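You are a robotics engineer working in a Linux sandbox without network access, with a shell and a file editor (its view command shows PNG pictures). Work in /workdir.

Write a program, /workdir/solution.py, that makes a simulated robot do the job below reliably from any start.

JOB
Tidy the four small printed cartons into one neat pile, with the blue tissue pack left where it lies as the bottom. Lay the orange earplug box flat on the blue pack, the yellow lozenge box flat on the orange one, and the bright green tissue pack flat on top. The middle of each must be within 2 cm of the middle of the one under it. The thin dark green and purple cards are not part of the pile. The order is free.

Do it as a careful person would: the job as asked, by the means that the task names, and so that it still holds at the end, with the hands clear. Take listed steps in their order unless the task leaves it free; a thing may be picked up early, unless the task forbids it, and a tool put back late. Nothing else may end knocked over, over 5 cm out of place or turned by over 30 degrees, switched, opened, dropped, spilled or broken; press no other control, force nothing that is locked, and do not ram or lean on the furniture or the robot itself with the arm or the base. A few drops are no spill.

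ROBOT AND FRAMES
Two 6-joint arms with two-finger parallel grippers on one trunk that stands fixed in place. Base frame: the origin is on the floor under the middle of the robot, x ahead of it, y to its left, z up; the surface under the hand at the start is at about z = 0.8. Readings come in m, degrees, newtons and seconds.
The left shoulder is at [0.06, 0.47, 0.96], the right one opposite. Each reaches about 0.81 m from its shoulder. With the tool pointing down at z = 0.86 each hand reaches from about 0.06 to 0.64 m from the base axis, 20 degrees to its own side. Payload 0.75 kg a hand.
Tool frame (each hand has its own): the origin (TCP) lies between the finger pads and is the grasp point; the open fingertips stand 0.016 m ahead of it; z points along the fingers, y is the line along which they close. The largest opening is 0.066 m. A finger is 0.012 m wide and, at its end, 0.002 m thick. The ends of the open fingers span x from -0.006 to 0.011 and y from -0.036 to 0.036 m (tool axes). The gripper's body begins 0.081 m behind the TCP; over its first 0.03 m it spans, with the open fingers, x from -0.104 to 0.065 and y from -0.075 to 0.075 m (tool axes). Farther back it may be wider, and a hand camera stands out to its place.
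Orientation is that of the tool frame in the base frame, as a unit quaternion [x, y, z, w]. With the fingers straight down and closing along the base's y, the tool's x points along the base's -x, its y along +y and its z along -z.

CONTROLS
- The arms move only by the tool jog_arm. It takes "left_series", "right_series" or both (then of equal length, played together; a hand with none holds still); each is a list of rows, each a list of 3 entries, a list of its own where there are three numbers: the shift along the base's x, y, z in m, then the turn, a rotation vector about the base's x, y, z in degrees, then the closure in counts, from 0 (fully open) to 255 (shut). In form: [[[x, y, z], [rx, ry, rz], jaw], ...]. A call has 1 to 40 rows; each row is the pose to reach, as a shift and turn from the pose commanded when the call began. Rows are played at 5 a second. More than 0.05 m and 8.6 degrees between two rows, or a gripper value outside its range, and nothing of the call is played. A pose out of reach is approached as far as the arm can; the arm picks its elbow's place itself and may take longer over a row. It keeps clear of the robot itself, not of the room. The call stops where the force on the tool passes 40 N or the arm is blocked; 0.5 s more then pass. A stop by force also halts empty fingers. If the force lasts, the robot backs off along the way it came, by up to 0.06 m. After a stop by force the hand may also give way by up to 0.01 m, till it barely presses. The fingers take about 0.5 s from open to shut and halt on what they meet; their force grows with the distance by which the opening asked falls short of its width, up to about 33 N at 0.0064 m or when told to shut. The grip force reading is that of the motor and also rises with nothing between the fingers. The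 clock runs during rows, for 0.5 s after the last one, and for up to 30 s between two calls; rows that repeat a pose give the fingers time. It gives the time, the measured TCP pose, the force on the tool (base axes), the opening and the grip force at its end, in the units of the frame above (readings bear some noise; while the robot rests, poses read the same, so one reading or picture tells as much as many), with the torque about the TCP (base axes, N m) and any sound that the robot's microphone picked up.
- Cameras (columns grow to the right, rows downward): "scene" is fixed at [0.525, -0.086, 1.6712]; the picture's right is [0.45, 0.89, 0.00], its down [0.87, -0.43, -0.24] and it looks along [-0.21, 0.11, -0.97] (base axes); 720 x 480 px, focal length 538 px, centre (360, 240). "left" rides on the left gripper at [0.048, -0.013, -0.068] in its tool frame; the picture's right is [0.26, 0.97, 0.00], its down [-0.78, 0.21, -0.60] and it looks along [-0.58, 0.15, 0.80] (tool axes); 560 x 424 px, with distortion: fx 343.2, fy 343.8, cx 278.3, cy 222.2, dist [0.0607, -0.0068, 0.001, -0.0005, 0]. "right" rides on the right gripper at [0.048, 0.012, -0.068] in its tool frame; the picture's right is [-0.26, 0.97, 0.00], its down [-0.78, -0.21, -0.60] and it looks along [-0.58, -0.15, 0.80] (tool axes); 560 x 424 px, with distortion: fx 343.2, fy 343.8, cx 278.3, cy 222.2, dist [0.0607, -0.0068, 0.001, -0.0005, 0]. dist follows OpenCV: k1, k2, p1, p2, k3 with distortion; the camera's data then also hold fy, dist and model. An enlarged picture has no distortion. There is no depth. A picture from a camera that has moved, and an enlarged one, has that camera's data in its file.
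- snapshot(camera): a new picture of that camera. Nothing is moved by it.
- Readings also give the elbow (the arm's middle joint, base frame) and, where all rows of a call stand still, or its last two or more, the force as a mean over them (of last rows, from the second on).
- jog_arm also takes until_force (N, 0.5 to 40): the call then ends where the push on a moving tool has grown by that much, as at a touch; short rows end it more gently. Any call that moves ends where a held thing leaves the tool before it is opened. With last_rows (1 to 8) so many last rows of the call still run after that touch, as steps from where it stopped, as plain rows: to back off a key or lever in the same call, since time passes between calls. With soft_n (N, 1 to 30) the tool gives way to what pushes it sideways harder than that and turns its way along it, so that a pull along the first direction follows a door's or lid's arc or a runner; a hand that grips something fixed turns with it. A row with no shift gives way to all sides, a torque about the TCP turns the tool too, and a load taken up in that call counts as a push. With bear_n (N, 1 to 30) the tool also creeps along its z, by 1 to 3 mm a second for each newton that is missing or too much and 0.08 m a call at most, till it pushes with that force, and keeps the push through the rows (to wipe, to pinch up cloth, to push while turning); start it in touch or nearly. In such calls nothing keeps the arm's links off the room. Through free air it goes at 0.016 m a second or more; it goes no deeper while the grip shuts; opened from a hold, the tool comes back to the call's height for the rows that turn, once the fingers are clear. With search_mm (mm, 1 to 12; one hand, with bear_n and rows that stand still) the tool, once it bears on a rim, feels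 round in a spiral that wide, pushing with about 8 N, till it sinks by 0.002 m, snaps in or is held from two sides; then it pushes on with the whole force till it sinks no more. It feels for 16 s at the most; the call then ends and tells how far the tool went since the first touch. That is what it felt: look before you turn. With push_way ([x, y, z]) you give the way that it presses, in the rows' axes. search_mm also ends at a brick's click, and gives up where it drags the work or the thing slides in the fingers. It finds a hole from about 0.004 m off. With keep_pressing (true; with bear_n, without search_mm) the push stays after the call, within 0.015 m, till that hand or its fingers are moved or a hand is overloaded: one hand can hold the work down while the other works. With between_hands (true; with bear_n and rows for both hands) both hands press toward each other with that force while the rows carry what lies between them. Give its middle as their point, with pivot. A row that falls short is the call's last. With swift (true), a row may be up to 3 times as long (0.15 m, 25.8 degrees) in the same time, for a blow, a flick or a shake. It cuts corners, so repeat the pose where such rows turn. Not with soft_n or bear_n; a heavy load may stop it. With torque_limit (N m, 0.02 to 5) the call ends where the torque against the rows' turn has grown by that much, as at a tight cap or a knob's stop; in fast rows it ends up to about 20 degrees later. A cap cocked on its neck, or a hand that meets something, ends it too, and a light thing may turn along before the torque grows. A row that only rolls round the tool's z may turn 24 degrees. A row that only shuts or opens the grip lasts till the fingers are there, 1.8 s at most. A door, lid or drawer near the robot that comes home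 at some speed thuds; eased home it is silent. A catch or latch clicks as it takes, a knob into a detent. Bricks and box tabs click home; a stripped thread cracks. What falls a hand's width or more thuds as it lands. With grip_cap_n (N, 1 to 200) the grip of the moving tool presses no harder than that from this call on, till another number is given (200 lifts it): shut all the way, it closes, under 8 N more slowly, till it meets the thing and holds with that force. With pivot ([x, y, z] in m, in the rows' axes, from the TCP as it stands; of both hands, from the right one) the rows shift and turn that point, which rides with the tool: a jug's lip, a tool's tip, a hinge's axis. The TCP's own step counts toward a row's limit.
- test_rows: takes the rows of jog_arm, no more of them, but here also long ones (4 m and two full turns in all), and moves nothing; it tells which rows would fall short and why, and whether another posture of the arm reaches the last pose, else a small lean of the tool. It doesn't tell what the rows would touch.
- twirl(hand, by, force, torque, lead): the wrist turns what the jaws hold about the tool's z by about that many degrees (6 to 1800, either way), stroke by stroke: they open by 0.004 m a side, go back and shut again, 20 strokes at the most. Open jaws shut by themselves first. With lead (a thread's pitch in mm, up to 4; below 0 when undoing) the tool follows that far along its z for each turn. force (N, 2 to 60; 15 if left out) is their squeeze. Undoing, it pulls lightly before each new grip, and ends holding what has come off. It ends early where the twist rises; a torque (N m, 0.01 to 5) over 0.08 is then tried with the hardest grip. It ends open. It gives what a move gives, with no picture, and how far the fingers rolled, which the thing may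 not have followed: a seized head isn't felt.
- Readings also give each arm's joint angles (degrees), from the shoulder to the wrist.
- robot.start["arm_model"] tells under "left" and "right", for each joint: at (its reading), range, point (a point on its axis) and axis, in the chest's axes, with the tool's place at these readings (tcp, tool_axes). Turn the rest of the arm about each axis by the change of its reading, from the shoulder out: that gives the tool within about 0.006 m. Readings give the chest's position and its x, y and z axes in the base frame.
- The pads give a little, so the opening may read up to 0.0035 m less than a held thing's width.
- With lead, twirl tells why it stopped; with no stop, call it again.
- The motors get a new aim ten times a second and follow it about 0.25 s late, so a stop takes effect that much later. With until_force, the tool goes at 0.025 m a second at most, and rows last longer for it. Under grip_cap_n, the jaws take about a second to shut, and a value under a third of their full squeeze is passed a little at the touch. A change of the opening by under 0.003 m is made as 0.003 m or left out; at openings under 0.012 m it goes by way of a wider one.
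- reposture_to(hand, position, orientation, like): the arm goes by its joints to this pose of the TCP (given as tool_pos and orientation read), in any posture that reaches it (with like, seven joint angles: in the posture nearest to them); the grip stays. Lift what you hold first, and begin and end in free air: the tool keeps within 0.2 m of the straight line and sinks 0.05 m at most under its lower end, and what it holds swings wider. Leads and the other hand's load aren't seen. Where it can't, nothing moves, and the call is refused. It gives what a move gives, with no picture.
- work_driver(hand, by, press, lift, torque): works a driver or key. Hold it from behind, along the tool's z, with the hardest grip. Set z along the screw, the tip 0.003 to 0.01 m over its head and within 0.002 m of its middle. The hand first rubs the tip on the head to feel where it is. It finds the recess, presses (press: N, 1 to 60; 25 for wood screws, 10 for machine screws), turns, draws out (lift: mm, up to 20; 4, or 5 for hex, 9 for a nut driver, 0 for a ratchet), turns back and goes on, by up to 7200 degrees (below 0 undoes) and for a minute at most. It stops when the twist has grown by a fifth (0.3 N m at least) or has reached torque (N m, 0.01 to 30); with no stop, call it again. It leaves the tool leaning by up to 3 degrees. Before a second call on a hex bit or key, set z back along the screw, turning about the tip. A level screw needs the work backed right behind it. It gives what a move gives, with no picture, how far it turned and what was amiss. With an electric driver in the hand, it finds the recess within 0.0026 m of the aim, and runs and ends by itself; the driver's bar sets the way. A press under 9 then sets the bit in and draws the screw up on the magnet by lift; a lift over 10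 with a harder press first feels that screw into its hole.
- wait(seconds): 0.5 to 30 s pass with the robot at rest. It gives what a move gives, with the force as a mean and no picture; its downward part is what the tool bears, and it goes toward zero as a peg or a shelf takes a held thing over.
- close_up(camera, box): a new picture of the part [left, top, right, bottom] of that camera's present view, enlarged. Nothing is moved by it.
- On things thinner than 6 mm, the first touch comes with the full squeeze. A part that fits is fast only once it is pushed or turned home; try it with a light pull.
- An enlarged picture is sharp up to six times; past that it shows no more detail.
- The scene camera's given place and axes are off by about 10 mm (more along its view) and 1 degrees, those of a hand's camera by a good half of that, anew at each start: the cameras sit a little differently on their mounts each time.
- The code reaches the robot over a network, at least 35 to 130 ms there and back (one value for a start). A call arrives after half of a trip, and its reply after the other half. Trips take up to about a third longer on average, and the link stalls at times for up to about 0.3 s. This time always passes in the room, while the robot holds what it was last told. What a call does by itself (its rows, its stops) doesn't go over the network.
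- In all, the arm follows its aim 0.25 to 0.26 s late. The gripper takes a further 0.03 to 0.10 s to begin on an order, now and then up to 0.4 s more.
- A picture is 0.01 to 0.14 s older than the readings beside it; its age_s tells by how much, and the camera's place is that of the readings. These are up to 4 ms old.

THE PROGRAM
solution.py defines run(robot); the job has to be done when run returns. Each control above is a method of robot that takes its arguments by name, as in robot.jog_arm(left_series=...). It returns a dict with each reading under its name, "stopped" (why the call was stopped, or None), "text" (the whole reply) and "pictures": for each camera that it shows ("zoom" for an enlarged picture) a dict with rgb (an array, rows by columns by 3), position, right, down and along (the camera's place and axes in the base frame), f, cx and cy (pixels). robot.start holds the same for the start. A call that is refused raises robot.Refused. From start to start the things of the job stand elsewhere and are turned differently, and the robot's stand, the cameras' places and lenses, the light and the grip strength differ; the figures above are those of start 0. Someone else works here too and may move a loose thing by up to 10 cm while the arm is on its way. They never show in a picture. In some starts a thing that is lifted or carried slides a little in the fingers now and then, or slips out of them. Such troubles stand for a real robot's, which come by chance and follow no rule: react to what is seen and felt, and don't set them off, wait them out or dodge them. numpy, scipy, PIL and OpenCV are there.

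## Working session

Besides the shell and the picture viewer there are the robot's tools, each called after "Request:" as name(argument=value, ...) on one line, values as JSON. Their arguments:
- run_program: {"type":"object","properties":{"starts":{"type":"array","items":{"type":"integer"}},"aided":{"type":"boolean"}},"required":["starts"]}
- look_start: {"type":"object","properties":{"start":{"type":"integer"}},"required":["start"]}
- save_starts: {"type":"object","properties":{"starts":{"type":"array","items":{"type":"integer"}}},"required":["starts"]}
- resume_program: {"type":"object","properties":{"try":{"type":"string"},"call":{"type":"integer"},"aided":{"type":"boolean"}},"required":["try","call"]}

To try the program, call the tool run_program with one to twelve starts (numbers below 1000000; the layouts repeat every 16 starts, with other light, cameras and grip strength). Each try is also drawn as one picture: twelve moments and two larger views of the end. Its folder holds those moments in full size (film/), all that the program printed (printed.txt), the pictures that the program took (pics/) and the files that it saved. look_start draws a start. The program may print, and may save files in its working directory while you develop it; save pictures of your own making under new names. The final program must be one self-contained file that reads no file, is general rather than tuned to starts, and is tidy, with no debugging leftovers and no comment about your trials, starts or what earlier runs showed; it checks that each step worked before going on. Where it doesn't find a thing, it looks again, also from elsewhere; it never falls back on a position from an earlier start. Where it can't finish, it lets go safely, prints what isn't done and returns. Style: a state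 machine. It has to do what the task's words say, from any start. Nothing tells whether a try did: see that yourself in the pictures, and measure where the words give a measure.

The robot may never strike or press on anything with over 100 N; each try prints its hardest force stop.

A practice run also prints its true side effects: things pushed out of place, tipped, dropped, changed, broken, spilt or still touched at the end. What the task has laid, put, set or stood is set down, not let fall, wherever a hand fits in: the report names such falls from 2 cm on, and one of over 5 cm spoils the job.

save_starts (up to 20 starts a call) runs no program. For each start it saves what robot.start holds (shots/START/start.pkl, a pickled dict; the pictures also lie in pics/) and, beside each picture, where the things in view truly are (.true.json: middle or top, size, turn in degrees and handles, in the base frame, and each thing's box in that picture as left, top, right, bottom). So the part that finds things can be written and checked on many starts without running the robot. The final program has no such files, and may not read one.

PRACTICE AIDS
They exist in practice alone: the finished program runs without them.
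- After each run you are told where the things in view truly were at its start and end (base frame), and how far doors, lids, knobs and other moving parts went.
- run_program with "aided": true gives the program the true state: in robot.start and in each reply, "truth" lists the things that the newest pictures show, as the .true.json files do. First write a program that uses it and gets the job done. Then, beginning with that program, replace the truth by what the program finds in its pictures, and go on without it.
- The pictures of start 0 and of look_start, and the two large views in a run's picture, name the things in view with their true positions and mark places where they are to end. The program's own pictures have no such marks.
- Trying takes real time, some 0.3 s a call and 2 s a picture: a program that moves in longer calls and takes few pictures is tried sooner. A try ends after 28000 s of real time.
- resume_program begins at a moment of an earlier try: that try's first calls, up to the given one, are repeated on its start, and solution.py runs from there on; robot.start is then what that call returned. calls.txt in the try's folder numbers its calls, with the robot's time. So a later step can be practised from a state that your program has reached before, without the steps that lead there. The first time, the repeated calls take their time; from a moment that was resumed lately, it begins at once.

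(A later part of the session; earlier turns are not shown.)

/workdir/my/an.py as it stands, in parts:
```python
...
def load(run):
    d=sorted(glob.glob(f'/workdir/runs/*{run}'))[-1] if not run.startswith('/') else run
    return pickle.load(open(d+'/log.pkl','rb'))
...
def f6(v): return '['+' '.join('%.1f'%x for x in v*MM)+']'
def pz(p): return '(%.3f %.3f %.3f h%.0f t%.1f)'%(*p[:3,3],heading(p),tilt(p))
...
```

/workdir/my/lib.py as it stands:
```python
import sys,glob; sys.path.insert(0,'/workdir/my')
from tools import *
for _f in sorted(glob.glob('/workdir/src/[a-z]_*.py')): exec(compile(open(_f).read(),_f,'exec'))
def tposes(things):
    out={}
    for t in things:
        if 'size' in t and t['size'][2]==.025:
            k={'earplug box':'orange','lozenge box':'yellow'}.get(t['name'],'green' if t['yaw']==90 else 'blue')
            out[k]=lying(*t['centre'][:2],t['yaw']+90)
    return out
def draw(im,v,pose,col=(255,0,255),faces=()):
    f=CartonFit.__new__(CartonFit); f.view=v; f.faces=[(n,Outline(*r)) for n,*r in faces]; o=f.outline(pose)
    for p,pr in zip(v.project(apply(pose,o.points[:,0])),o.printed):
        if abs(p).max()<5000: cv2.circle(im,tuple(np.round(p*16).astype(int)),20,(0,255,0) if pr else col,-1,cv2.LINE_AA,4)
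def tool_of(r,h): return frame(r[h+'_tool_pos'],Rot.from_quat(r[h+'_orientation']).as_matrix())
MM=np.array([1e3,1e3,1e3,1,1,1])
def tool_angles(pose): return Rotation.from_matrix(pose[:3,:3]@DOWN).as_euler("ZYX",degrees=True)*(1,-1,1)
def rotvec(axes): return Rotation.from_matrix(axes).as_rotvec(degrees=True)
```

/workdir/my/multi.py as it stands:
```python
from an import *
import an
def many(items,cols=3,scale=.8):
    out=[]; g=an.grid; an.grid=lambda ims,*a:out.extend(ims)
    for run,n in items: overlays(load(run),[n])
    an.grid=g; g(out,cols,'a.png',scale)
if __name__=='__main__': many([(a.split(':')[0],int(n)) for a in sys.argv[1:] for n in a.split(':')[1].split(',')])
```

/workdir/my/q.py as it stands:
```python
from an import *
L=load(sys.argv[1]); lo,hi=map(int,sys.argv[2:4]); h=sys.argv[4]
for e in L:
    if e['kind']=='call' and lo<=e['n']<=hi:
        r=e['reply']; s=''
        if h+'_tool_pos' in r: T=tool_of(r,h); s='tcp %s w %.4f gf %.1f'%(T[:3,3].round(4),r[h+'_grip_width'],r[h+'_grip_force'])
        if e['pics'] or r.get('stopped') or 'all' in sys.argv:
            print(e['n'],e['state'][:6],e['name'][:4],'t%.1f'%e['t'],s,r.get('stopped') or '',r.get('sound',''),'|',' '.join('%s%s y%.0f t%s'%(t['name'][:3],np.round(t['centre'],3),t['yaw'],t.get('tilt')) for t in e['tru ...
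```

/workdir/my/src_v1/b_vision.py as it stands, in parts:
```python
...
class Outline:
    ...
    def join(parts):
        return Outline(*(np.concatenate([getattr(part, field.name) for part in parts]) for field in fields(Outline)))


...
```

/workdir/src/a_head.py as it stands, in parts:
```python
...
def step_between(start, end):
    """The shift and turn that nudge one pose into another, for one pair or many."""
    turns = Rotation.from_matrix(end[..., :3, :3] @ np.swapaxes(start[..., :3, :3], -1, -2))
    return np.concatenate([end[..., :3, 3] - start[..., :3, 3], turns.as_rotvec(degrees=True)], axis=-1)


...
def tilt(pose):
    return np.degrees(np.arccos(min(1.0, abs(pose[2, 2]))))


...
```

View /workdir/my/a.png

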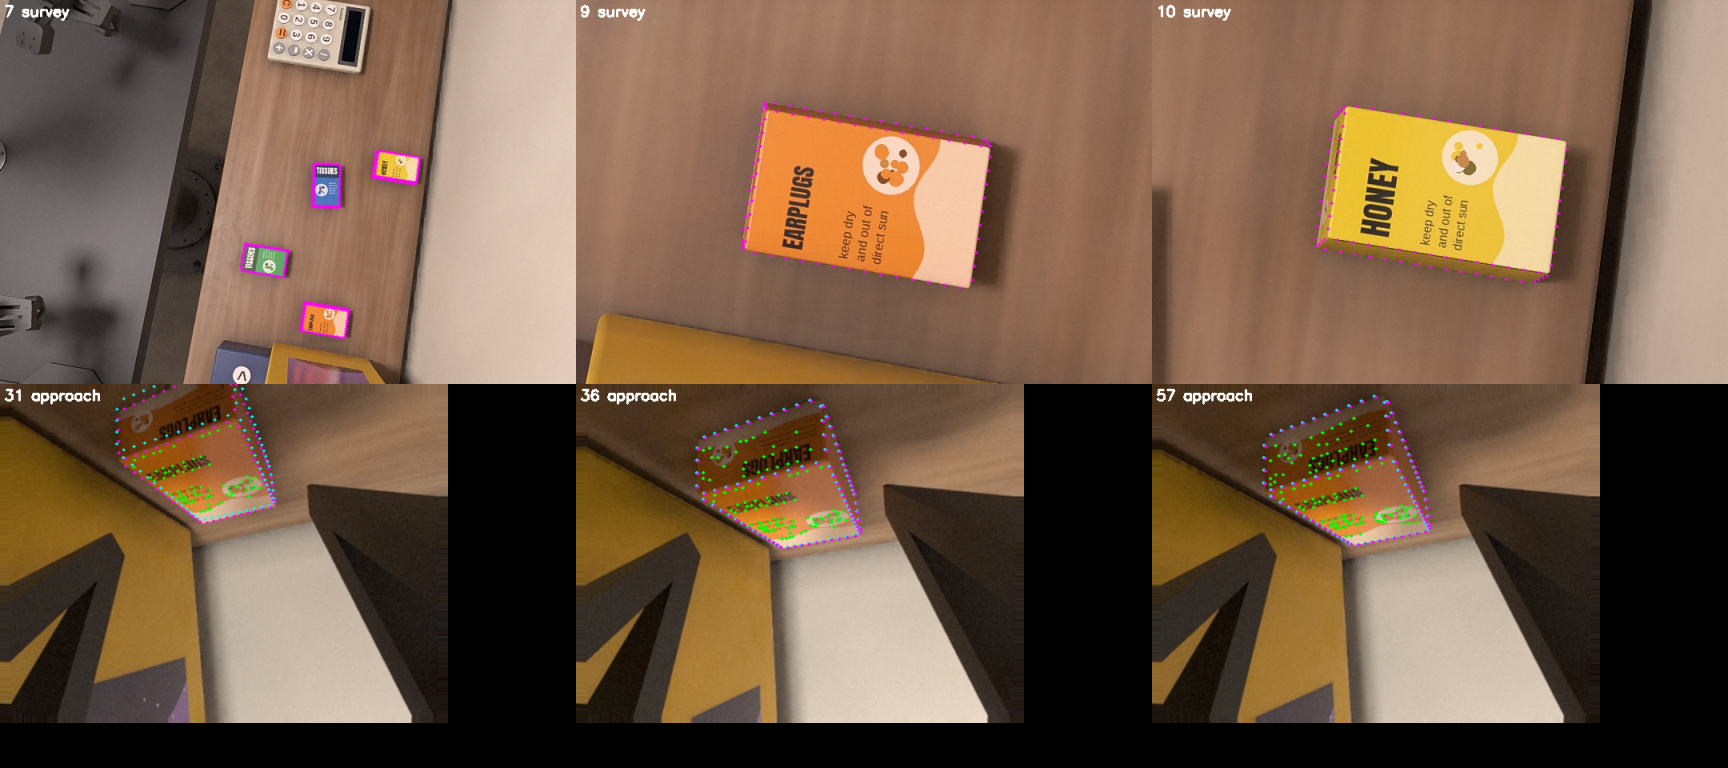

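```bash
cd /workdir/my && cat > t_rej.py <<'E'
from an import *
for run in sys.argv[1:]:
  for d in sorted(glob.glob(f'/workdir/runs/{run}*')):
    L=load(d); byn={}
    for e in L:
        if e['kind']=='near' and e['state'] not in ('survey',) and e['faces']: byn.setdefault(e['n'],[]).append(e)
    for n,es in byn.items():
        e=max(es,key=lambda e:e['support']+e['printed'])
        if e['support']+e['printed']<0.9 or e['cover']<0.85 or e['seen']<.3:
            print(d[-11:],n,e['state'][:6],e['name'],f6(step_between(e['prior'],e['pose'])),'sup %.2f seen %.2f prn %.2f fill %.2f cov %.2f'%(e['support'],e['seen'],e['printed'],e['fill'],e['cover']))
E
python t_rej.py 012
```

```text
/012_start1 153 grasp yellow [-4.4 -1.1 -6.1 -0.6 4.1 0.1] sup 0.33 seen 0.29 prn 0.22 fill 0.11 cov 1.00
/012_start1 239 approa green [-0.3 -0.6 -0.2 -0.1 0.2 0.3] sup 0.75 seen 0.84 prn 0.13 fill 0.09 cov 1.00
/012_start1 246 grasp green [2.5 -0.1 0.6 -0.3 1.1 -0.3] sup 0.54 seen 0.50 prn 0.28 fill -0.05 cov 1.00
/012_start1 249 carry green [-4.8 0.5 -0.5 -0.5 5.5 -0.1] sup 0.65 seen 0.43 prn 0.24 fill 0.00 cov 0.98
/012_start1 253 set_do green [-7.1 0.7 -6.6 0.3 3.5 -0.2] sup 0.56 seen 0.29 prn 0.24 fill -0.64 cov 1.00
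/012_start1 323 carry green [1.7 0.1 1.6 2.0 1.0 -2.3] sup 0.46 seen 0.66 prn 0.38 fill -0.47 cov 1.00
/012_start1 328 set_do green [-0.0 -0.0 -0.0 0.3 -0.1 -0.3] sup 0.49 seen 0.66 prn 0.39 fill -0.34 cov 1.00
012_start10 32 approa orange [-1.9 21.1 -7.3 -0.7 -2.0 -1.4] sup 0.28 seen 0.62 prn 0.01 fill -0.16 cov 0.98
012_start12 14 align green [0.5 4.8 -4.0 0.6 0.7 -4.7] sup 0.67 seen 0.71 prn 0.18 fill 0.36 cov 1.00
012_start12 35 approa orange [0.0 -0.3 0.1 0.2 0.2 -0.1] sup 0.62 seen 1.00 prn 0.38 fill 0.62 cov 0.84
012_start13 15 align yellow [-8.5 2.7 -1.9 0.8 -1.9 -1.2] sup 0.77 seen 0.57 prn 0.07 fill 0.22 cov 1.00
012_start13 87 grasp yellow [-2.6 -0.5 -2.0 -0.5 0.2 -0.0] sup 0.57 seen 0.75 prn 0.27 fill 0.01 cov 1.00
012_start14 55 approa orange [-0.1 0.1 0.3 0.0 -0.0 -0.1] sup 0.67 seen 0.91 prn 0.41 fill 0.49 cov 0.75
012_start15 14 align yellow [19.2 -12.1 -6.6 2.5 -1.8 1.2] sup 0.78 seen 0.86 prn 0.12 fill 0.09 cov 1.00
012_start15 32 approa orange [-0.0 0.9 0.6 -0.2 0.2 -0.1] sup 0.60 seen 1.00 prn 0.30 fill 0.51 cov 0.80
012_start15 34 approa orange [-0.9 -0.1 -0.9 -0.5 0.6 -0.2] sup 0.56 seen 1.00 prn 0.57 fill 0.37 cov 0.68
012_start15 56 approa orange [0.1 0.8 0.5 -0.3 0.1 -0.1] sup 0.59 seen 1.00 prn 0.33 fill 0.51 cov 0.79
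012_start15 58 approa orange [-1.0 -0.5 -1.3 -0.4 0.7 -0.2] sup 0.56 seen 1.00 prn 0.49 fill 0.38 cov 0.68
012_start15 73 sight_ blue [-1.4 12.5 -17.0 4.2 0.9 2.5] sup 0.77 seen 0.36 prn 0.07 fill 0.65 cov 0.66
012_start15 92 approa orange [3.4 21.3 3.5 -2.1 -2.6 2.6] sup 0.65 seen 0.84 prn 0.39 fill 0.62 cov 0.82
012_start15 95 approa orange [0.5 0.9 1.0 -0.1 0.1 -0.0] sup 0.61 seen 1.00 prn 0.37 fill 0.54 cov 0.84
012_start15 97 approa orange [-1.3 0.2 -0.5 -0.0 0.1 -0.0] sup 0.59 seen 1.00 prn 0.32 fill 0.52 cov 0.68
012_start15 382 approa green [-1.0 -0.8 -0.9 -0.2 0.0 -0.1] sup 0.58 seen 0.95 prn 0.31 fill 0.06 cov 1.00
/012_start2 124 grasp green [-0.2 -0.6 -1.3 0.0 0.0 -0.1] sup 0.51 seen 0.61 prn 0.34 fill -0.07 cov 1.00
/012_start5 36 approa orange [0.1 0.5 0.4 0.0 -0.0 0.0] sup 0.65 seen 1.00 prn 0.37 fill 0.65 cov 0.72
/012_start5 57 approa orange [0.3 0.5 0.3 -0.1 0.1 -0.1] sup 0.68 seen 1.00 prn 0.37 fill 0.66 cov 0.74
/012_start5 76 approa orange [3.0 -0.5 1.4 -1.5 0.2 1.0] sup 0.71 seen 0.88 prn 0.32 fill 0.64 cov 0.78
/012_start5 79 approa orange [-0.2 0.1 0.8 -0.2 0.2 -0.0] sup 0.70 seen 0.93 prn 0.34 fill 0.64 cov 0.76
/012_start5 81 approa orange [-0.3 0.2 -0.1 0.0 0.2 0.1] sup 0.59 seen 0.95 prn 0.32 fill 0.56 cov 0.71
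/012_start5 101 approa orange [3.9 -0.7 2.7 -2.1 0.2 0.8] sup 0.67 seen 0.89 prn 0.19 fill 0.50 cov 0.65
/012_start5 124 approa orange [0.1 0.4 0.6 -0.1 -0.1 0.1] sup 0.66 seen 1.00 prn 0.36 fill 0.65 cov 0.71
/012_start5 144 approa orange [3.8 -0.9 2.2 -2.0 0.3 0.8] sup 0.66 seen 0.88 prn 0.20 fill 0.51 cov 0.66
/012_start5 165 approa orange [2.6 -0.5 1.5 -1.3 0.1 1.2] sup 0.72 seen 0.91 prn 0.38 fill 0.63 cov 0.85
/012_start5 167 approa orange [0.1 0.2 0.3 -0.2 -0.1 -0.2] sup 0.66 seen 1.00 prn 0.38 fill 0.66 cov 0.72
/012_start5 187 approa orange [3.8 -1.2 2.6 -2.1 0.3 0.5] sup 0.68 seen 0.88 prn 0.18 fill 0.55 cov 0.69
/012_start5 209 approa orange [-0.1 0.4 0.2 -0.1 -0.0 -0.0] sup 0.65 seen 1.00 prn 0.36 fill 0.63 cov 0.72
/012_start5 229 approa orange [3.7 -1.1 2.4 -2.0 -0.4 0.7] sup 0.68 seen 0.79 prn 0.22 fill 0.58 cov 0.71
/012_start5 278 approa orange [3.5 -0.8 2.2 -2.0 0.3 0.8] sup 0.68 seen 0.82 prn 0.16 fill 0.55 cov 0.71
/012_start5 302 approa orange [0.1 0.2 0.2 -0.1 -0.1 0.0] sup 0.69 seen 1.00 prn 0.36 fill 0.66 cov 0.74
/012_start5 322 approa orange [3.5 -0.9 2.3 -2.0 0.4 0.8] sup 0.67 seen 0.88 prn 0.15 fill 0.53 cov 0.68
/012_start8 38 grasp orange [-3.6 0.1 -11.9 0.0 -0.2 -0.2] sup 0.46 seen 0.54 prn 0.35 fill 0.44 cov 1.00
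/012_start8 83 grasp yellow [0.6 1.8 1.5 1.7 -0.9 -1.1] sup 0.55 seen 0.61 prn 0.31 fill -0.25 cov 1.00
/012_start9 25 approa yellow [-6.8 -9.4 -15.9 -5.1 2.2 1.0] sup 0.59 seen 0.59 prn 0.15 fill 0.74 cov 0.97
/012_start9 49 approa orange [-1.1 -0.0 -4.8 -0.0 6.5 -0.6] sup 0.71 seen 1.00 prn 0.51 fill 0.34 cov 0.62
```

```bash
cd /workdir/my && python multi.py 012_start15:73,92,34 012_start9:25,49 012_start10:32 012_start13:15 012_start12:14 012_start1:153 && python q.py 012_start9 5 60 right | cut -c1-330 | grep -v surv; python q.py 012_start10 20 45 right | cut -c1-330| grep -v "clos"
```

```text
14 align snap t24.9    | ear[ 0.429 -0.111  0.812] y90 t0 tis[0.481 0.059 0.812] y30 t0 loz[0.48  0.205 0.812] y90 t0 tis[0.292 0.007 0.812] y90 t0
17 align snap t31.1    | ear[ 0.429 -0.111  0.812] y90 t0 tis[0.481 0.059 0.812] y30 t0 loz[0.48  0.205 0.812] y90 t0 tis[0.292 0.007 0.812] y90 t0
25 approa snap t46.4    | ear[ 0.429 -0.111  0.812] y90 t0 tis[0.481 0.059 0.812] y30 t0 loz[0.48  0.205 0.812] y90 t0 tis[0.292 0.007 0.812] y90 t0
39 sight_ snap t71.1    | ear[ 0.429 -0.111  0.812] y90 t0 tis[0.481 0.059 0.812] y30 t0 loz[0.48  0.205 0.812] y90 t0 tis[0.292 0.007 0.812] y90 t0
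41 sight_ snap t72.6    | ear[ 0.429 -0.111  0.812] y90 t0 tis[0.481 0.059 0.812] y30 t0 loz[0.48  0.205 0.812] y90 t0 tis[0.292 0.007 0.812] y90 t0
45 approa snap t79.9    | ear[ 0.429 -0.111  0.812] y90 t0 tis[0.481 0.059 0.812] y30 t0 loz[0.48  0.205 0.812] y90 t0 tis[0.292 0.007 0.812] y90 t0
47 approa snap t81.5    | ear[ 0.429 -0.111  0.812] y90 t0 tis[0.481 0.059 0.812] y30 t0 loz[0.48  0.205 0.812] y90 t0 tis[0.292 0.007 0.812] y90 t0
49 approa snap t83.1    | ear[ 0.429 -0.111  0.812] y90 t0 tis[0.481 0.059 0.812] y30 t0 loz[0.48  0.205 0.812] y90 t0 tis[0.292 0.007 0.812] y90 t0
25 sight_ snap t35.7    | ear[ 0.415 -0.107  0.812] y90 t0 tis[0.479 0.009 0.812] y-163 t0 loz[0.27  0.112 0.812] y90 t0 tis[ 0.363 -0.175  0.812] y90 t0
27 sight_ snap t37.1    | ear[ 0.415 -0.107  0.812] y90 t0 tis[0.479 0.009 0.812] y-163 t0 loz[0.27  0.112 0.812] y90 t0 tis[ 0.363 -0.175  0.812] y90 t0
30 approa snap t43.3    | ear[ 0.415 -0.107  0.812] y90 t0 tis[0.479 0.009 0.812] y-163 t0 loz[0.27  0.112 0.812] y90 t0 tis[ 0.363 -0.175  0.812] y90 t0
32 approa snap t45.2    | ear[ 0.369 -0.085  0.812] y88 t0 tis[0.479 0.009 0.812] y-163 t0 loz[0.27  0.112 0.812] y90 t0 tis[ 0.363 -0.175  0.812] y90 t0
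38 survey snap t55.5    | ear[ 0.369 -0.085  0.812] y88 t0 tis[0.479 0.009 0.812] y-163 t0 loz[0.27  0.112 0.812] y90 t0 tis[ 0.363 -0.175  0.812] y90 t0
45 sight_ snap t64.0    | ear[ 0.369 -0.085  0.812] y88 t0 tis[0.479 0.009 0.812] y-163 t0 loz[0.27  0.112 0.812] y90 t0 tis[ 0.363 -0.175  0.812] y90 t0
```

View /workdir/my/a.png

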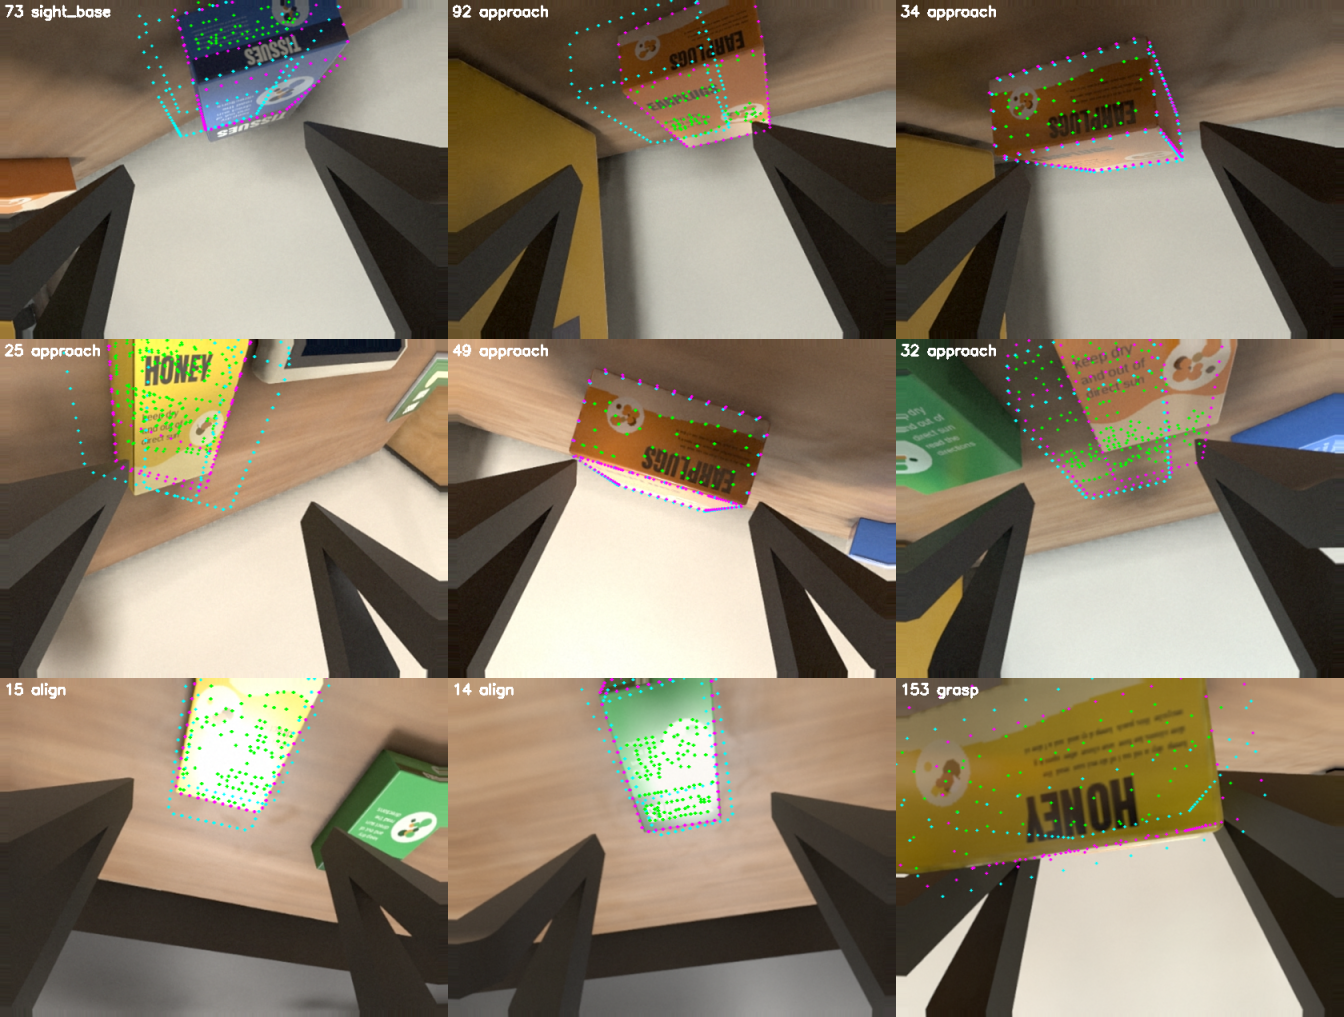

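```bash
cd /workdir/my && python - <<'E'
from an import *
for run in ('012_start15','012_start1'):
    L=load(run); print(run)
    for e in L:
        if e['kind']=='state':
            m=e['move']
            print(e['n'],e['state'], (m['name'],m['onto'],m['hand'],'p%.0f'%tool_angles(m['hold'])[1],'al%.3f'%m['hold'][0,3],'c%.1f'%m['cost']) if e['state']=='plan' and m else '',end=' | ')
    print()
E
```

```text
012_start15
6 start  | 11 survey  | 17 align  | 22 survey  | 22 plan ('orange', 'blue', 'right', 'p50', 'al-0.013', 'c6.1') | 28 sight_base  | 34 approach  | 37 recover  | 40 park  | 45 survey  | 45 plan ('orange', 'blue', 'right', 'p50', 'al-0.013', 'c6.6') | 51 sight_base  | 58 approach  | 61 recover  | 64 park  | 69 survey  | 69 plan ('orange', 'blue', 'right', 'p55', 'al-0.014', 'c7.1') | 73 sight_base  | 76 recover  | 79 park  | 84 survey  | 84 plan ('orange', 'blue', 'right', 'p45', 'al-0.012', 'c7.5') | 90 sight_base  | 97 approach  | 100 recover  | 103 park  | 108 survey  | 108 plan ('orange', 'blue', 'right', 'p-30', 'al0.018', 'c7.7') | 114 sight_base  | 122 approach  | 125 grasp  | 129 carry  | 131 set_down  | 131 recover  | 155 put_aside  | 158 release  | 160 park  | 165 survey  | 165 plan ('orange', 'blue', 'right', 'p40', 'al-0.011', 'c5.7') | 171 sight_base  | 179 approach  | 182 grasp  | 185 carry  | 203 set_down  | 206 release  | 209 park  | 214 survey  | 214 plan ('yellow', None, 'left', 'p10', 'al0.004', 'c4.6') | 222 approach  | 225 grasp  | 230 carry  | 249 set_down  | 252 release  | 254 park  | 259 survey  | 259 plan ('yellow', 'orange', 'right', 'p55', 'al-0.004', 'c1.0') | 265 sight_base  | 272 approach  | 275 grasp  | 279 carry  | 293 set_down  | 293 recover  | 313 put_aside  | 316 release  | 319 park  | 324 survey  | 324 plan ('yellow',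 'orange', 'right', 'p40', 'al-0.011', 'c2.6') | 330 sight_base  | 337 approach  | 340 grasp  | 345 carry  | 359 set_down  | 362 release  | 365 park  | 370 survey  | 370 plan ('green', 'yellow', 'right', 'p55', 'al-0.004', 'c1.1') | 376 sight_base  | 383 approach  | 386 grasp  | 390 carry  | 402 set_down  | 405 release  | 408 park  | 413 survey  | 413 plan  | 
012_start1
6 start  | 11 survey  | 17 align  | 22 survey  | 22 plan ('orange', 'blue', 'right', 'p50', 'al-0.013', 'c1.3') | 29 sight_base  | 38 approach  | 41 grasp  | 45 carry  | 57 set_down  | 60 release  | 63 park  | 68 survey  | 68 plan ('yellow', 'orange', 'right', 'p50', 'al-0.013', 'c2.6') | 74 sight_base  | 81 approach  | 84 grasp  | 87 carry  | 104 set_down  | 104 recover  | 125 put_aside  | 128 release  | 131 park  | 136 survey  | 136 plan ('yellow', 'orange', 'right', 'p55', 'al-0.004', 'c4.4') | 142 sight_base  | 150 approach  | 153 grasp  | 156 carry  | 161 set_down  | 164 release  | 167 park  | 172 survey  | 172 plan ('green', 'yellow', 'right', 'p50', 'al-0.013', 'c1.3') | 178 sight_base  | 186 approach  | 189 recover  | 191 park  | 196 survey  | 196 plan ('green', 'yellow', 'right', 'p50', 'al-0.013', 'c1.8') | 202 sight_base  | 212 approach  | 215 grasp  | 216 carry  | 219 recover  | 221 park  | 226 survey  | 226 plan ('green', 'yellow', 'right', 'p55', 'al-0.004', 'c2.3') | 232 sight_base  | 243 approach  | 246 grasp  | 250 carry  | 265 set_down  | 265 recover  | 291 put_aside  | 294 release  | 297 park  | 302 survey  | 302 plan ('green', 'yellow', 'right', 'p50', 'al-0.013', 'c3.6') | 308 sight_base  | 317 approach  | 320 grasp  | 324 carry  | 337 set_down  | 340 release  | 343 park  | 348 survey  | 348 plan  | 
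```

```bash
cd /workdir/my && cat > q3.py <<'E'
from an import *
# q3.py RUN lo hi hand colour : reading vs true carton, compact
L=load(sys.argv[1]); lo,hi=map(int,sys.argv[2:4]); h=sys.argv[4]; nm=sys.argv[5]
for e in L:
    if not lo<=e['n']<=hi: continue
    if e['kind']=='call':
        r=e['reply']; s=''
        if h+'_tool_pos' in r: T=tool_of(r,h); s='tcp %s %s w %.4f F %s'%(T[:3,3].round(4),tool_angles(T).round(0),r[h+'_grip_width'],r[h+'_wrist_force'])
        tr=[t for t in e['truth'] if t['name'].startswith(nm)]
        print(e['n'],e['state'][:6],e['name'][:4],s,(r.get('stopped') or '')[:40],r.get('sound',''),' '.join('%s y%.0f t%s'%(np.round(t['centre'],3),t['yaw'],t.get('tilt')) for t in tr) if e['pics'] or 'all' in sys.argv else '')
    if e['kind']=='near': print('     near d',f6(step_between(e['prior'],e['pose'])),'sup %.2f seen %.2f prn %.2f'%(e['support'],e['seen'],e['printed']),e['pose'][:3,3].round(4),'t%.1f'%tilt(e['pose']))
    if e['kind']=='state' and e['target'] is not None: print('   --',e['state'],'target',pz(e['target']))
E
python q3.py 012_start15 112 134 right ear; python q3.py 012_start15 263 295 right loz
```

```text
112 sight_ snap    [ 0.544 -0.233  0.812] y90 t0
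     near d [1.9 11.7 1.2 -2.9 -3.3 0.8] sup 0.92 seen 0.73 prn 0.63 [ 0.6024 -0.0632  0.8137] t4.4
113 sight_ jog_ tcp [ 0.5612 -0.0571  0.8661] [166. -34.  -3.] w 0.0660 F [-22.2, -25.1, -0.6]   
114 sight_ snap    [ 0.544 -0.233  0.812] y90 t0
     near d [-0.2 0.9 1.4 0.2 -0.4 -0.2] sup 0.95 seen 0.73 prn 0.65 [ 0.6022 -0.0623  0.8151] t4.6
   -- sight_base target (0.601 -0.061 0.840 h148 t4.6)
115 approa jog_ tcp [ 0.5023 -0.233   0.8751] [-177.  -30.    6.] w 0.0660 F [17.5, 15.6, -5.0]   
116 approa snap    [ 0.544 -0.233  0.812] y90 t0
     near d [2.8 16.0 2.3 -2.7 -0.8 2.4] sup 0.90 seen 0.79 prn 0.53 [ 0.5496 -0.2265  0.8148] t2.9
117 approa jog_ tcp [ 0.508  -0.2224  0.8621] [-174.  -31.    9.] w 0.0660 F [-12.7, -11.6, 1.8]   
118 approa jog_ tcp [ 0.5082 -0.2187  0.8625] [-173.  -30.    9.] w 0.0660 F [-13.1, -10.5, 2.0]   
119 approa snap    [ 0.544 -0.233  0.812] y90 t0
     near d [0.4 0.9 0.8 -0.2 -0.0 -0.1] sup 0.92 seen 0.75 prn 0.51 [ 0.5501 -0.2256  0.8156] t3.1
120 approa jog_ tcp [ 0.5172 -0.2202  0.8441] [-173.  -30.    9.] w 0.0660 F [-14.2, -8.2, 4.0]   
121 approa snap    [ 0.544 -0.233  0.812] y90 t0
     near d [-0.8 0.8 -0.9 -0.1 -0.5 0.1] sup 0.92 seen 0.75 prn 0.54 [ 0.5493 -0.2248  0.8148] t3.4
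122 approa jog_ tcp [ 0.5323 -0.2204  0.8222] [-173.  -31.   10.] w 0.0660 F [-13.5, -8.9, 4.1]   
   -- approach target (0.601 -0.061 0.840 h148 t4.6)
123 grasp jog_ tcp [ 0.5344 -0.2198  0.8231] [-173.  -31.    9.] w 0.0520 F [-4.7, -2.2, 4.2]   
124 grasp jog_ tcp [ 0.5322 -0.2217  0.8488] [-173.  -31.   10.] w 0.0520 F [-3.1, -2.1, -9.4]   
125 grasp snap    [ 0.542 -0.231  0.838] y90 t0
     near d [-5.6 -0.1 1.1 1.8 1.0 1.3] sup 0.82 seen 0.73 prn 0.53 [ 0.0071 -0.0001  0.0158] t29.1
     near d [0.5 1.6 -9.1 1.9 0.9 1.3] sup 0.83 seen 0.73 prn 0.53 [ 0.0071 -0.0002  0.0158] t29.2
   -- grasp target (0.601 -0.061 0.840 h148 t4.6)
126 carry jog_ tcp [ 0.5009 -0.0632  0.921 ] [-171.  -36.    3.] w 0.0520 F [-14.3, -20.2, -0.4]   
127 carry jog_ tcp [ 0.585  -0.0591  0.8823] [168. -35.  -3.] w 0.0520 F [-25.9, -27.1, -2.0]   
128 carry snap    [ 0.597 -0.066  0.872] y80 t10
     near d [-0.0 -0.1 -0.1 1.1 -0.4 0.5] sup 0.83 seen 0.67 prn 0.55 [ 0.0071 -0.0002  0.0156] t29.7
     near d [6.8 -0.6 -9.9 1.0 -0.3 0.5] sup 0.83 seen 0.67 prn 0.54 [ 0.007  -0.0002  0.0157] t29.6
129 carry snap    [ 0.597 -0.066  0.872] y80 t10
   -- carry target (0.601 -0.061 0.840 h148 t4.6)
130 set_do jog_ tcp [ 0.5886 -0.0574  0.8626] [168. -35.  -3.] w 0.0520 F [-23.7, -25.7, -0.2]   
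131 set_do jog_ tcp [ 0.583  -0.0601  0.858 ] [168. -34.  -2.] w 0.0520 F [-22.4, -22.6, -1.2] stopped in row 2 (right hand): the force  
   -- set_down target (0.601 -0.061 0.840 h148 t4.6)
   -- recover target (0.601 -0.061 0.840 h148 t4.6)
132 put_as jog_ tcp [ 0.5813 -0.0618  0.8678] [169. -34.  -1.] w 0.0520 F [6.9, 6.8, -7.5]   
133 put_as snap    [ 0.593 -0.069  0.857] y79 t8
     near d [0.0 -0.1 -0.0 0.6 -0.1 0.3] sup 0.86 seen 0.69 prn 0.55 [ 0.007  -0.0003  0.0157] t29.8
     near d [6.7 -0.2 -9.9 0.6 -0.1 0.3] sup 0.87 seen 0.69 prn 0.55 [ 0.007  -0.0003  0.0157] t29.8
134 put_as jog_ tcp [ 0.4876 -0.1211  0.8535] [-178.  -29.    5.] w 0.0520 F [14.6, 16.3, -4.0]   
263 sight_ snap    [0.392 0.065 0.812] y-90 t0
     near d [0.8 18.5 6.5 -2.0 -3.5 1.4] sup 0.70 seen 0.86 prn 0.35 [ 0.6052 -0.0574  0.844 ] t4.0
264 sight_ jog_ tcp [ 0.566  -0.0503  0.8866] [-9. 59. -2.] w 0.0660 F [-16.9, -23.0, 1.8]   
265 sight_ snap    [0.392 0.065 0.812] y-90 t0
     near d [-0.9 0.5 0.8 0.7 -0.1 0.0] sup 0.68 seen 0.91 prn 0.56 [ 0.6043 -0.0568  0.8448] t3.8
   -- sight_base target (0.603 -0.056 0.870 h-10 t3.8)
266 approa jog_ tcp [0.3501 0.0606 0.8648] [ 1. 55. -1.] w 0.0660 F [-4.5, -24.7, 3.4]   
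267 approa snap    [0.392 0.065 0.812] y-90 t0
     near d [1.5 17.2 6.2 -0.8 -4.2 1.5] sup 0.72 seen 0.86 prn 0.38 [0.3952 0.0764 0.8187] t4.3
268 approa jog_ tcp [0.3523 0.0744 0.8516] [ 2. 59. -1.] w 0.0660 F [-4.3, -26.3, 4.7]   
269 approa snap    [0.392 0.065 0.812] y-90 t0
     near d [-1.1 0.5 1.1 0.4 0.1 0.1] sup 0.67 seen 1.00 prn 0.35 [0.3941 0.0768 0.8198] t4.2
270 approa jog_ tcp [0.3685 0.0764 0.8435] [ 2. 59. -1.] w 0.0660 F [-7.2, -25.2, 5.9]   
271 approa snap    [0.392 0.065 0.812] y-90 t0
     near d [-1.2 -0.4 -1.2 -0.2 0.2 -0.3] sup 0.59 seen 0.95 prn 0.42 [0.3929 0.0764 0.8186] t4.0
272 approa jog_ tcp [0.3874 0.0769 0.8293] [ 3. 59. -2.] w 0.0660 F [-8.1, -27.0, 6.4]   
   -- approach target (0.603 -0.056 0.870 h-10 t3.8)
273 grasp jog_ tcp [0.3882 0.0774 0.8303] [ 3. 59. -2.] w 0.0508 F [-6.4, -20.7, 4.8]   
274 grasp jog_ tcp [0.3884 0.0762 0.856 ] [ 3. 59. -2.] w 0.0508 F [8.2, 29.6, -9.5]   
275 grasp snap    [0.393 0.065 0.838] y-90 t0
     near d [4.2 -0.7 2.3 -0.1 3.4 0.4] sup 0.70 seen 0.71 prn 0.40 [ 0.0109 -0.0007  0.0116] t58.4
     near d [-4.5 -0.8 -2.8 -0.5 6.2 0.3] sup 0.67 seen 0.71 prn 0.46 [ 0.0126 -0.0006  0.0126] t61.2
   -- grasp target (0.603 -0.056 0.870 h-10 t3.8)
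276 carry jog_ tcp [0.498  0.0077 0.9055] [-2. 62. -3.] w 0.0508 F [-1.3, -1.5, -7.4]   
277 carry jog_ tcp [ 0.5961 -0.0528  0.9175] [-9. 65. -2.] w 0.0508 F [-19.5, -23.3, 2.9]   
278 carry snap    [ 0.601 -0.066  0.898] y-102 t6
     near d [-0.4 0.1 -0.1 -0.0 -0.6 -0.0] sup 0.65 seen 0.71 prn 0.42 [ 0.0122 -0.0005  0.0125] t60.6
     near d [-9.0 -0.0 -3.9 -0.3 3.1 -0.1] sup 0.63 seen 0.75 prn 0.48 [ 0.0145 -0.0004  0.0138] t64.3
279 carry snap    [ 0.601 -0.066  0.898] y-102 t6
   -- carry target (0.603 -0.056 0.870 h-10 t3.8)
280 set_do jog_ tcp [ 0.5957 -0.0546  0.9   ] [-8. 68. -3.] w 0.0508 F [4.3, 5.2, 3.8]   
281 set_do snap    [ 0.601 -0.069  0.88 ] y-102 t9
     near d [-0.8 -0.2 -0.3 0.2 -1.2 0.2] sup 0.61 seen 0.75 prn 0.48 [ 0.0137 -0.0005  0.0135] t63.1
     near d [-8.0 -0.2 -2.8 -0.3 5.0 -0.1] sup 0.61 seen 0.75 prn 0.46 [ 0.0176 -0.0004  0.0155] t69.3
282 set_do jog_ tcp [ 0.5952 -0.0544  0.8973] [-7. 68. -3.] w 0.0508 F [3.6, 3.0, 3.8]   
283 set_do jog_ tcp [ 0.5951 -0.0548  0.8957] [-7. 68. -3.] w 0.0508 F [3.9, 6.3, 4.2]   
284 set_do jog_ tcp [ 0.5947 -0.0551  0.8938] [-8. 68. -3.] w 0.0508 F [3.4, 5.1, 4.0]   
285 set_do jog_ tcp [ 0.5946 -0.0553  0.8897] [-7. 68. -4.] w 0.0508 F [-2.8, -2.3, 4.8]   
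286 set_do jog_ tcp [ 0.5947 -0.0544  0.8897] [-8. 68. -3.] w 0.0508 F [3.0, 4.1, 3.3]   
287 set_do jog_ tcp [ 0.5948 -0.0546  0.8879] [-7. 68. -4.] w 0.0508 F [-4.9, -6.9, 5.3]   
288 set_do jog_ tcp [ 0.5949 -0.0545  0.8873] [-7. 68. -4.] w 0.0508 F [-4.8, -6.2, 6.1]   
289 set_do jog_ tcp [ 0.595  -0.0548  0.8847] [-7. 68. -4.] w 0.0508 F [-6.0, -8.1, 6.2]   
290 set_do jog_ tcp [ 0.595  -0.0546  0.8833] [-7. 68. -4.] w 0.0508 F [-6.5, -8.3, 5.6]   
291 set_do jog_ tcp [ 0.5951 -0.0547  0.8817] [-7. 68. -4.] w 0.0508 F [-6.5, -8.6, 5.6]   
292 set_do jog_ tcp [ 0.5951 -0.0547  0.881 ] [-7. 68. -3.] w 0.0508 F [1.7, 1.3, 4.7]   
293 set_do jog_ tcp [ 0.5951 -0.0546  0.8801] [-7. 68. -4.] w 0.0508 F [-11.1, -14.9, 8.1]   
   -- set_down target (0.603 -0.056 0.870 h-10 t3.8)
   -- recover target (0.603 -0.056 0.870 h-10 t3.8)
294 put_as jog_ tcp [ 0.5952 -0.0544  0.9019] [-7. 68. -4.] w 0.0508 F [-1.3, -1.0, -8.2]   
295 put_as snap    [ 0.6   -0.069  0.884] y-102 t0
     near d [-2.9 0.7 -3.1 -0.0 5.7 -0.5] sup 0.81 seen 0.86 prn 0.25 [0.0108 0.0001 0.0104] t68.8
     near d [-14.0 0.4 -7.6 -0.1 5.6 -0.5] sup 0.82 seen 0.86 prn 0.24 [0.0108 0.0002 0.0103] t68.8
```

```bash
cd /workdir/my && python q3.py 012_start1 81 106 right loz | cut -c1-150; python q3.py 012_start1 183 187 right tis | cut -c1-170; python q3.py 012_start1 212 217 right tis| cut -c1-190; python q3.py 012_start1 243 267 right tis | cut -c1-150
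```

```text
81 approa jog_ tcp [0.4251 0.087  0.8232] [-10.  50.  11.] w 0.0660 F [-10.8, -23.9, 5.3]   
   -- approach target (0.570 0.063 0.859 h30 t2.2)
82 grasp jog_ tcp [0.4258 0.0884 0.8221] [-10.  50.  11.] w 0.0520 F [-1.0, -2.7, 3.4]   
83 grasp jog_ tcp [0.4256 0.0866 0.8503] [-10.  50.  11.] w 0.0517 F [-0.7, -2.1, -7.6]   
84 grasp snap    [0.436 0.086 0.841] y90 t0
     near d [1.7 -0.6 -0.7 3.3 -0.2 -3.1] sup 0.62 seen 0.68 prn 0.53 [ 0.0021 -0.0006  0.0165] t50.0
     near d [-2.1 -0.2 -1.7 2.7 10.5 -3.6] sup 0.70 seen 0.66 prn 0.31 [ 0.0075 -0.0017  0.0231] t60.6
   -- grasp target (0.570 0.063 0.859 h30 t2.2)
85 carry jog_ tcp [0.5611 0.0564 0.9054] [23. 51. 10.] w 0.0517 F [-17.9, -19.9, 0.9]   
86 carry snap    [0.57  0.061 0.896] y122 t1
     near d [0.5 0.0 0.7 0.1 1.1 -0.3] sup 0.38 seen 0.68 prn 0.52 [ 0.0026 -0.0006  0.0171] t51.1
     near d [-4.0 -0.1 -1.0 0.2 10.5 0.1] sup 0.72 seen 0.66 prn 0.33 [ 0.0074 -0.0021  0.023 ] t60.5
87 carry snap    [0.57  0.061 0.896] y122 t1
   -- carry target (0.570 0.063 0.859 h30 t2.2)
88 set_do jog_ tcp [0.5554 0.0541 0.8806] [20. 61. 12.] w 0.0517 F [12.3, 18.0, -11.3]   
89 set_do jog_ tcp [0.5549 0.0546 0.8907] [20. 61. 13.] w 0.0517 F [9.7, 15.6, -12.6]   
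90 set_do jog_ tcp [0.558  0.0556 0.8903] [19. 61. 14.] w 0.0517 F [-9.5, -13.9, 8.0]   
91 set_do snap    [0.568 0.06  0.883] y121 t11
     near d [-2.4 1.3 -3.6 0.2 -5.1 -0.5] sup 0.31 seen 0.68 prn 0.51 [ 0.005  -0.0008  0.0194] t55.5
     near d [-10.9 0.4 -4.6 0.2 -0.2 -0.2] sup 0.70 seen 0.68 prn 0.31 [ 0.0071 -0.0031  0.024 ] t60.3
92 set_do jog_ tcp [0.559  0.0556 0.8893] [19. 61. 14.] w 0.0517 F [-7.1, -11.0, 5.9]   
93 set_do jog_ tcp [0.5592 0.0557 0.8888] [18. 61. 14.] w 0.0517 F [-3.5, -4.1, 3.9]   
94 set_do jog_ tcp [0.5584 0.0552 0.8866] [18. 61. 14.] w 0.0517 F [2.0, 2.8, 2.7]   
95 set_do jog_ tcp [0.5585 0.0549 0.8847] [18. 61. 14.] w 0.0517 F [1.1, 2.6, 4.2]   
96 set_do jog_ tcp [0.5577 0.0545 0.8789] [19. 61. 14.] w 0.0517 F [-2.9, -3.1, 5.3]   
97 set_do jog_ tcp [0.5571 0.0546 0.8767] [19. 61. 14.] w 0.0517 F [-6.0, -5.9, 5.2]   
98 set_do jog_ tcp [0.5569 0.0549 0.8759] [19. 61. 14.] w 0.0517 F [0.8, 3.9, 4.1]   
99 set_do jog_ tcp [0.5569 0.0548 0.8754] [19. 61. 14.] w 0.0517 F [0.0, -1.0, 4.7]   
100 set_do jog_ tcp [0.5567 0.0547 0.8731] [19. 61. 14.] w 0.0515 F [0.4, 0.0, 4.7]   
101 set_do jog_ tcp [0.5571 0.0547 0.8708] [19. 61. 14.] w 0.0515 F [-0.4, 0.0, 5.4]   
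102 set_do jog_ tcp [0.5572 0.0547 0.8705] [19. 61. 13.] w 0.0515 F [-1.1, -0.2, 5.6]   
103 set_do jog_ tcp [0.5574 0.0548 0.8703] [19. 61. 13.] w 0.0515 F [-1.9, -1.3, 6.8]   
104 set_do jog_ tcp [0.5575 0.0549 0.8696] [20. 62. 13.] w 0.0515 F [-8.9, -11.7, 11.4]   
   -- set_down target (0.570 0.063 0.859 h30 t2.2)
   -- recover target (0.570 0.063 0.859 h30 t2.2)
105 put_as jog_ tcp [0.5568 0.0542 0.8892] [19. 61. 13.] w 0.0515 F [1.2, 0.2, -7.5]   
106 put_as snap    [0.567 0.059 0.882] y123 t1
     near d [-2.6 1.7 -5.8 -1.1 5.4 0.7] sup 0.60 seen 0.75 prn 0.46 [ 0.0045 -0.0014  0.0182] t65.6
     near d [-15.7 0.1 4.7 -0.9 -2.9 -0.5] sup 0.42 seen 0.82 prn 0.11 [ 0.0019 -0.0043  0.0344] t57.3
183 approa snap    [0.571 0.062 0.812] y-58 t0 [ 0.296 -0.019  0.812] y88 t0
     near d [-0.8 -0.1 -0.1 0.1 0.1 0.2] sup 0.80 seen 0.89 prn 0.38 [ 0.2984 -0.0176  0.8096] t2.3
184 approa jog_ tcp [ 0.266  -0.0176  0.8366] [-6. 51.  3.] w 0.0658 F [-0.7, 4.5, 5.8]   
185 approa snap    [0.571 0.062 0.812] y-58 t0 [ 0.296 -0.019  0.812] y88 t0
     near d [0.0 -0.0 0.1 -0.0 0.1 0.1] sup 0.74 seen 0.91 prn 0.47 [ 0.2984 -0.0177  0.8098] t2.3
186 approa jog_ tcp [ 0.2757 -0.0157  0.8299] [-6. 51.  4.] w 0.0658 F [-1.6, -12.0, 5.6]   
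   -- approach target (0.572 0.063 0.884 h34 t2.2)
187 recove jog_ tcp [ 0.2761 -0.0154  0.8299] [-6. 51.  4.] w 0.0658 F [-2.4, -9.8, 5.0]   
212 approa jog_ tcp [ 0.2858 -0.0148  0.8219] [-6. 51.  4.] w 0.0658 F [-2.8, -13.4, 5.4]   
   -- approach target (0.572 0.064 0.884 h34 t2.0)
213 grasp jog_ tcp [ 0.2871 -0.0121  0.8217] [-7. 51.  5.] w 0.0511 F [-1.4, -9.3, 3.9]   
214 grasp jog_ tcp [ 0.2867 -0.0154  0.8506] [-6. 50.  4.] w 0.0511 F [2.5, 5.4, -8.8]   
215 grasp snap    [0.571 0.062 0.812] y-58 t0 [ 0.296 -0.018  0.841] y88 t1
     near d [1.8 -0.1 -1.0 0.4 0.0 -0.6] sup 0.64 seen 0.70 prn 0.48 [ 0.0023 -0.0001  0.0162] t50.0
     near d [-2.8 1.1 -1.9 0.3 9.5 -0.9] sup 0.79 seen 0.43 prn 0.32 [0.0069 0.0006 0.023 ] t59.5
   -- grasp target (0.572 0.064 0.884 h34 t2.0)
216 carry jog_ tcp [ 0.4524 -0.0007  0.9109] [-3. 42.  8.] w 0.0320 F [-3.8, -7.3, -0.7] stopped in row 10 (right hand): the held  
   -- carry target (0.572 0.064 0.884 h34 t2.0)
217 recove jog_ tcp [ 0.4523 -0.0005  0.9109] [-4. 42.  8.] w 0.0660 F [-2.8, -4.9, -1.4]   
243 approa jog_ tcp [0.453  0.0036 0.822 ] [-12.  55.   4.] w 0.0660 F [-9.9, -17.8, 5.7]   
   -- approach target (0.573 0.064 0.884 h35 t2.5)
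244 grasp jog_ tcp [0.4538 0.0047 0.8227] [-12.  56.   4.] w 0.0511 F [-7.0, -13.8, 4.2]   
245 grasp jog_ tcp [0.4536 0.0033 0.8472] [-12.  56.   3.] w 0.0511 F [10.2, 20.9, -8.2]   
246 grasp snap    [0.571 0.062 0.812] y-58 t0 [0.455 0.002 0.837] y82 t0
     near d [2.5 -0.1 0.6 -0.3 1.1 -0.3] sup 0.54 seen 0.50 prn 0.28 [ 0.0092 -0.0001  0.0099] t56.1
     near d [-7.5 0.1 -6.2 0.1 1.0 -0.4] sup 0.52 seen 0.50 prn 0.28 [ 0.0092 -0.0003  0.0099] t56.0
   -- grasp target (0.573 0.064 0.884 h35 t2.5)
247 carry jog_ tcp [ 0.5764 -0.0677  0.9174] [-3. 48.  5.] w 0.0511 F [7.9, 10.6, -6.3]   
248 carry jog_ tcp [0.5688 0.0606 0.9289] [31. 57.  4.] w 0.0511 F [-16.6, -21.7, 0.1]   
249 carry snap    [0.571 0.062 0.812] y-58 t0 [0.571 0.06  0.918] y125 t3
     near d [0.8 -0.2 0.6 0.2 -3.0 0.0] sup 0.39 seen 0.46 prn 0.30 [ 0.01   -0.0003  0.0105] t53.1
     near d [-4.8 0.5 -0.5 -0.5 5.5 -0.1] sup 0.65 seen 0.43 prn 0.24 [ 0.0145 -0.      0.016 ] t61.6
250 carry snap    [0.571 0.062 0.812] y-58 t0 [0.571 0.06  0.918] y125 t3
   -- carry target (0.573 0.064 0.884 h35 t2.5)
251 set_do jog_ tcp [0.5662 0.0581 0.9076] [30. 61.  4.] w 0.0511 F [14.4, 21.2, -9.9]   
252 set_do jog_ tcp [0.5662 0.0603 0.9165] [29. 62.  5.] w 0.0511 F [3.0, 1.4, -7.1]   
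253 set_do snap    [0.571 0.062 0.812] y-58 t0 [0.57  0.06  0.906] y125 t9
     near d [-0.9 0.8 -2.3 -0.3 -2.3 -0.9] sup 0.31 seen 0.41 prn 0.24 [0.0136 0.0008 0.0136] t59.3
     near d [-7.1 0.7 -6.6 0.3 3.5 -0.2] sup 0.56 seen 0.29 prn 0.24 [0.018  0.0001 0.0148] t65.1
254 set_do jog_ tcp [0.5656 0.0612 0.9159] [29. 63.  6.] w 0.0511 F [0.6, 1.9, -2.9]   
255 set_do jog_ tcp [0.5657 0.0608 0.9154] [29. 63.  6.] w 0.0511 F [2.0, 3.7, 2.6]   
256 set_do jog_ tcp [0.5658 0.0605 0.9137] [29. 63.  6.] w 0.0511 F [-2.7, -5.0, 4.5]   
257 set_do jog_ tcp [0.5654 0.0604 0.9106] [29. 62.  5.] w 0.0511 F [-6.1, -9.0, 4.5]   
258 set_do jog_ tcp [0.5655 0.0598 0.9095] [29. 62.  5.] w 0.0511 F [2.9, 4.3, 3.6]   
259 set_do jog_ tcp [0.5655 0.0599 0.9092] [29. 62.  5.] w 0.0511 F [-0.5, -1.0, 4.7]   
260 set_do jog_ tcp [0.5656 0.0602 0.9064] [30. 62.  5.] w 0.0511 F [-0.7, -0.7, 4.9]   
261 set_do jog_ tcp [0.5656 0.0601 0.9051] [29. 63.  5.] w 0.0511 F [-1.8, -2.2, 4.5]   
262 set_do jog_ tcp [0.566  0.0602 0.9045] [30. 63.  5.] w 0.0511 F [-2.0, -2.6, 6.3]   
263 set_do jog_ tcp [0.5659 0.0602 0.9033] [30. 63.  5.] w 0.0511 F [-3.8, -4.5, 6.8]   
264 set_do jog_ tcp [0.5659 0.0606 0.9008] [30. 63.  5.] w 0.0511 F [-3.2, -3.0, 6.2]   
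265 set_do jog_ tcp [0.5663 0.0607 0.8992] [29. 63.  5.] w 0.0511 F [-2.6, -3.7, 7.3]   
   -- set_down target (0.573 0.064 0.884 h35 t2.5)
   -- recover target (0.573 0.064 0.884 h35 t2.5)
266 put_as jog_ tcp [0.5663 0.0609 0.9257] [29. 63.  5.] w 0.0511 F [3.2, 2.3, -9.5]   
267 put_as snap    [0.571 0.062 0.812] y-58 t0 [0.569 0.06  0.916] y125 t2
     near d [-5.0 -0.1 -2.6 -0.1 1.1 -0.2] sup 0.69 seen 0.46 prn 0.36 [0.0129 0.0001 0.0122] t66.3
     near d [-13.5 0.5 -7.1 -0.3 4.6 -0.3] sup 0.65 seen 0.46 prn 0.38 [0.0151 0.0002 0.0132] t69.7
```

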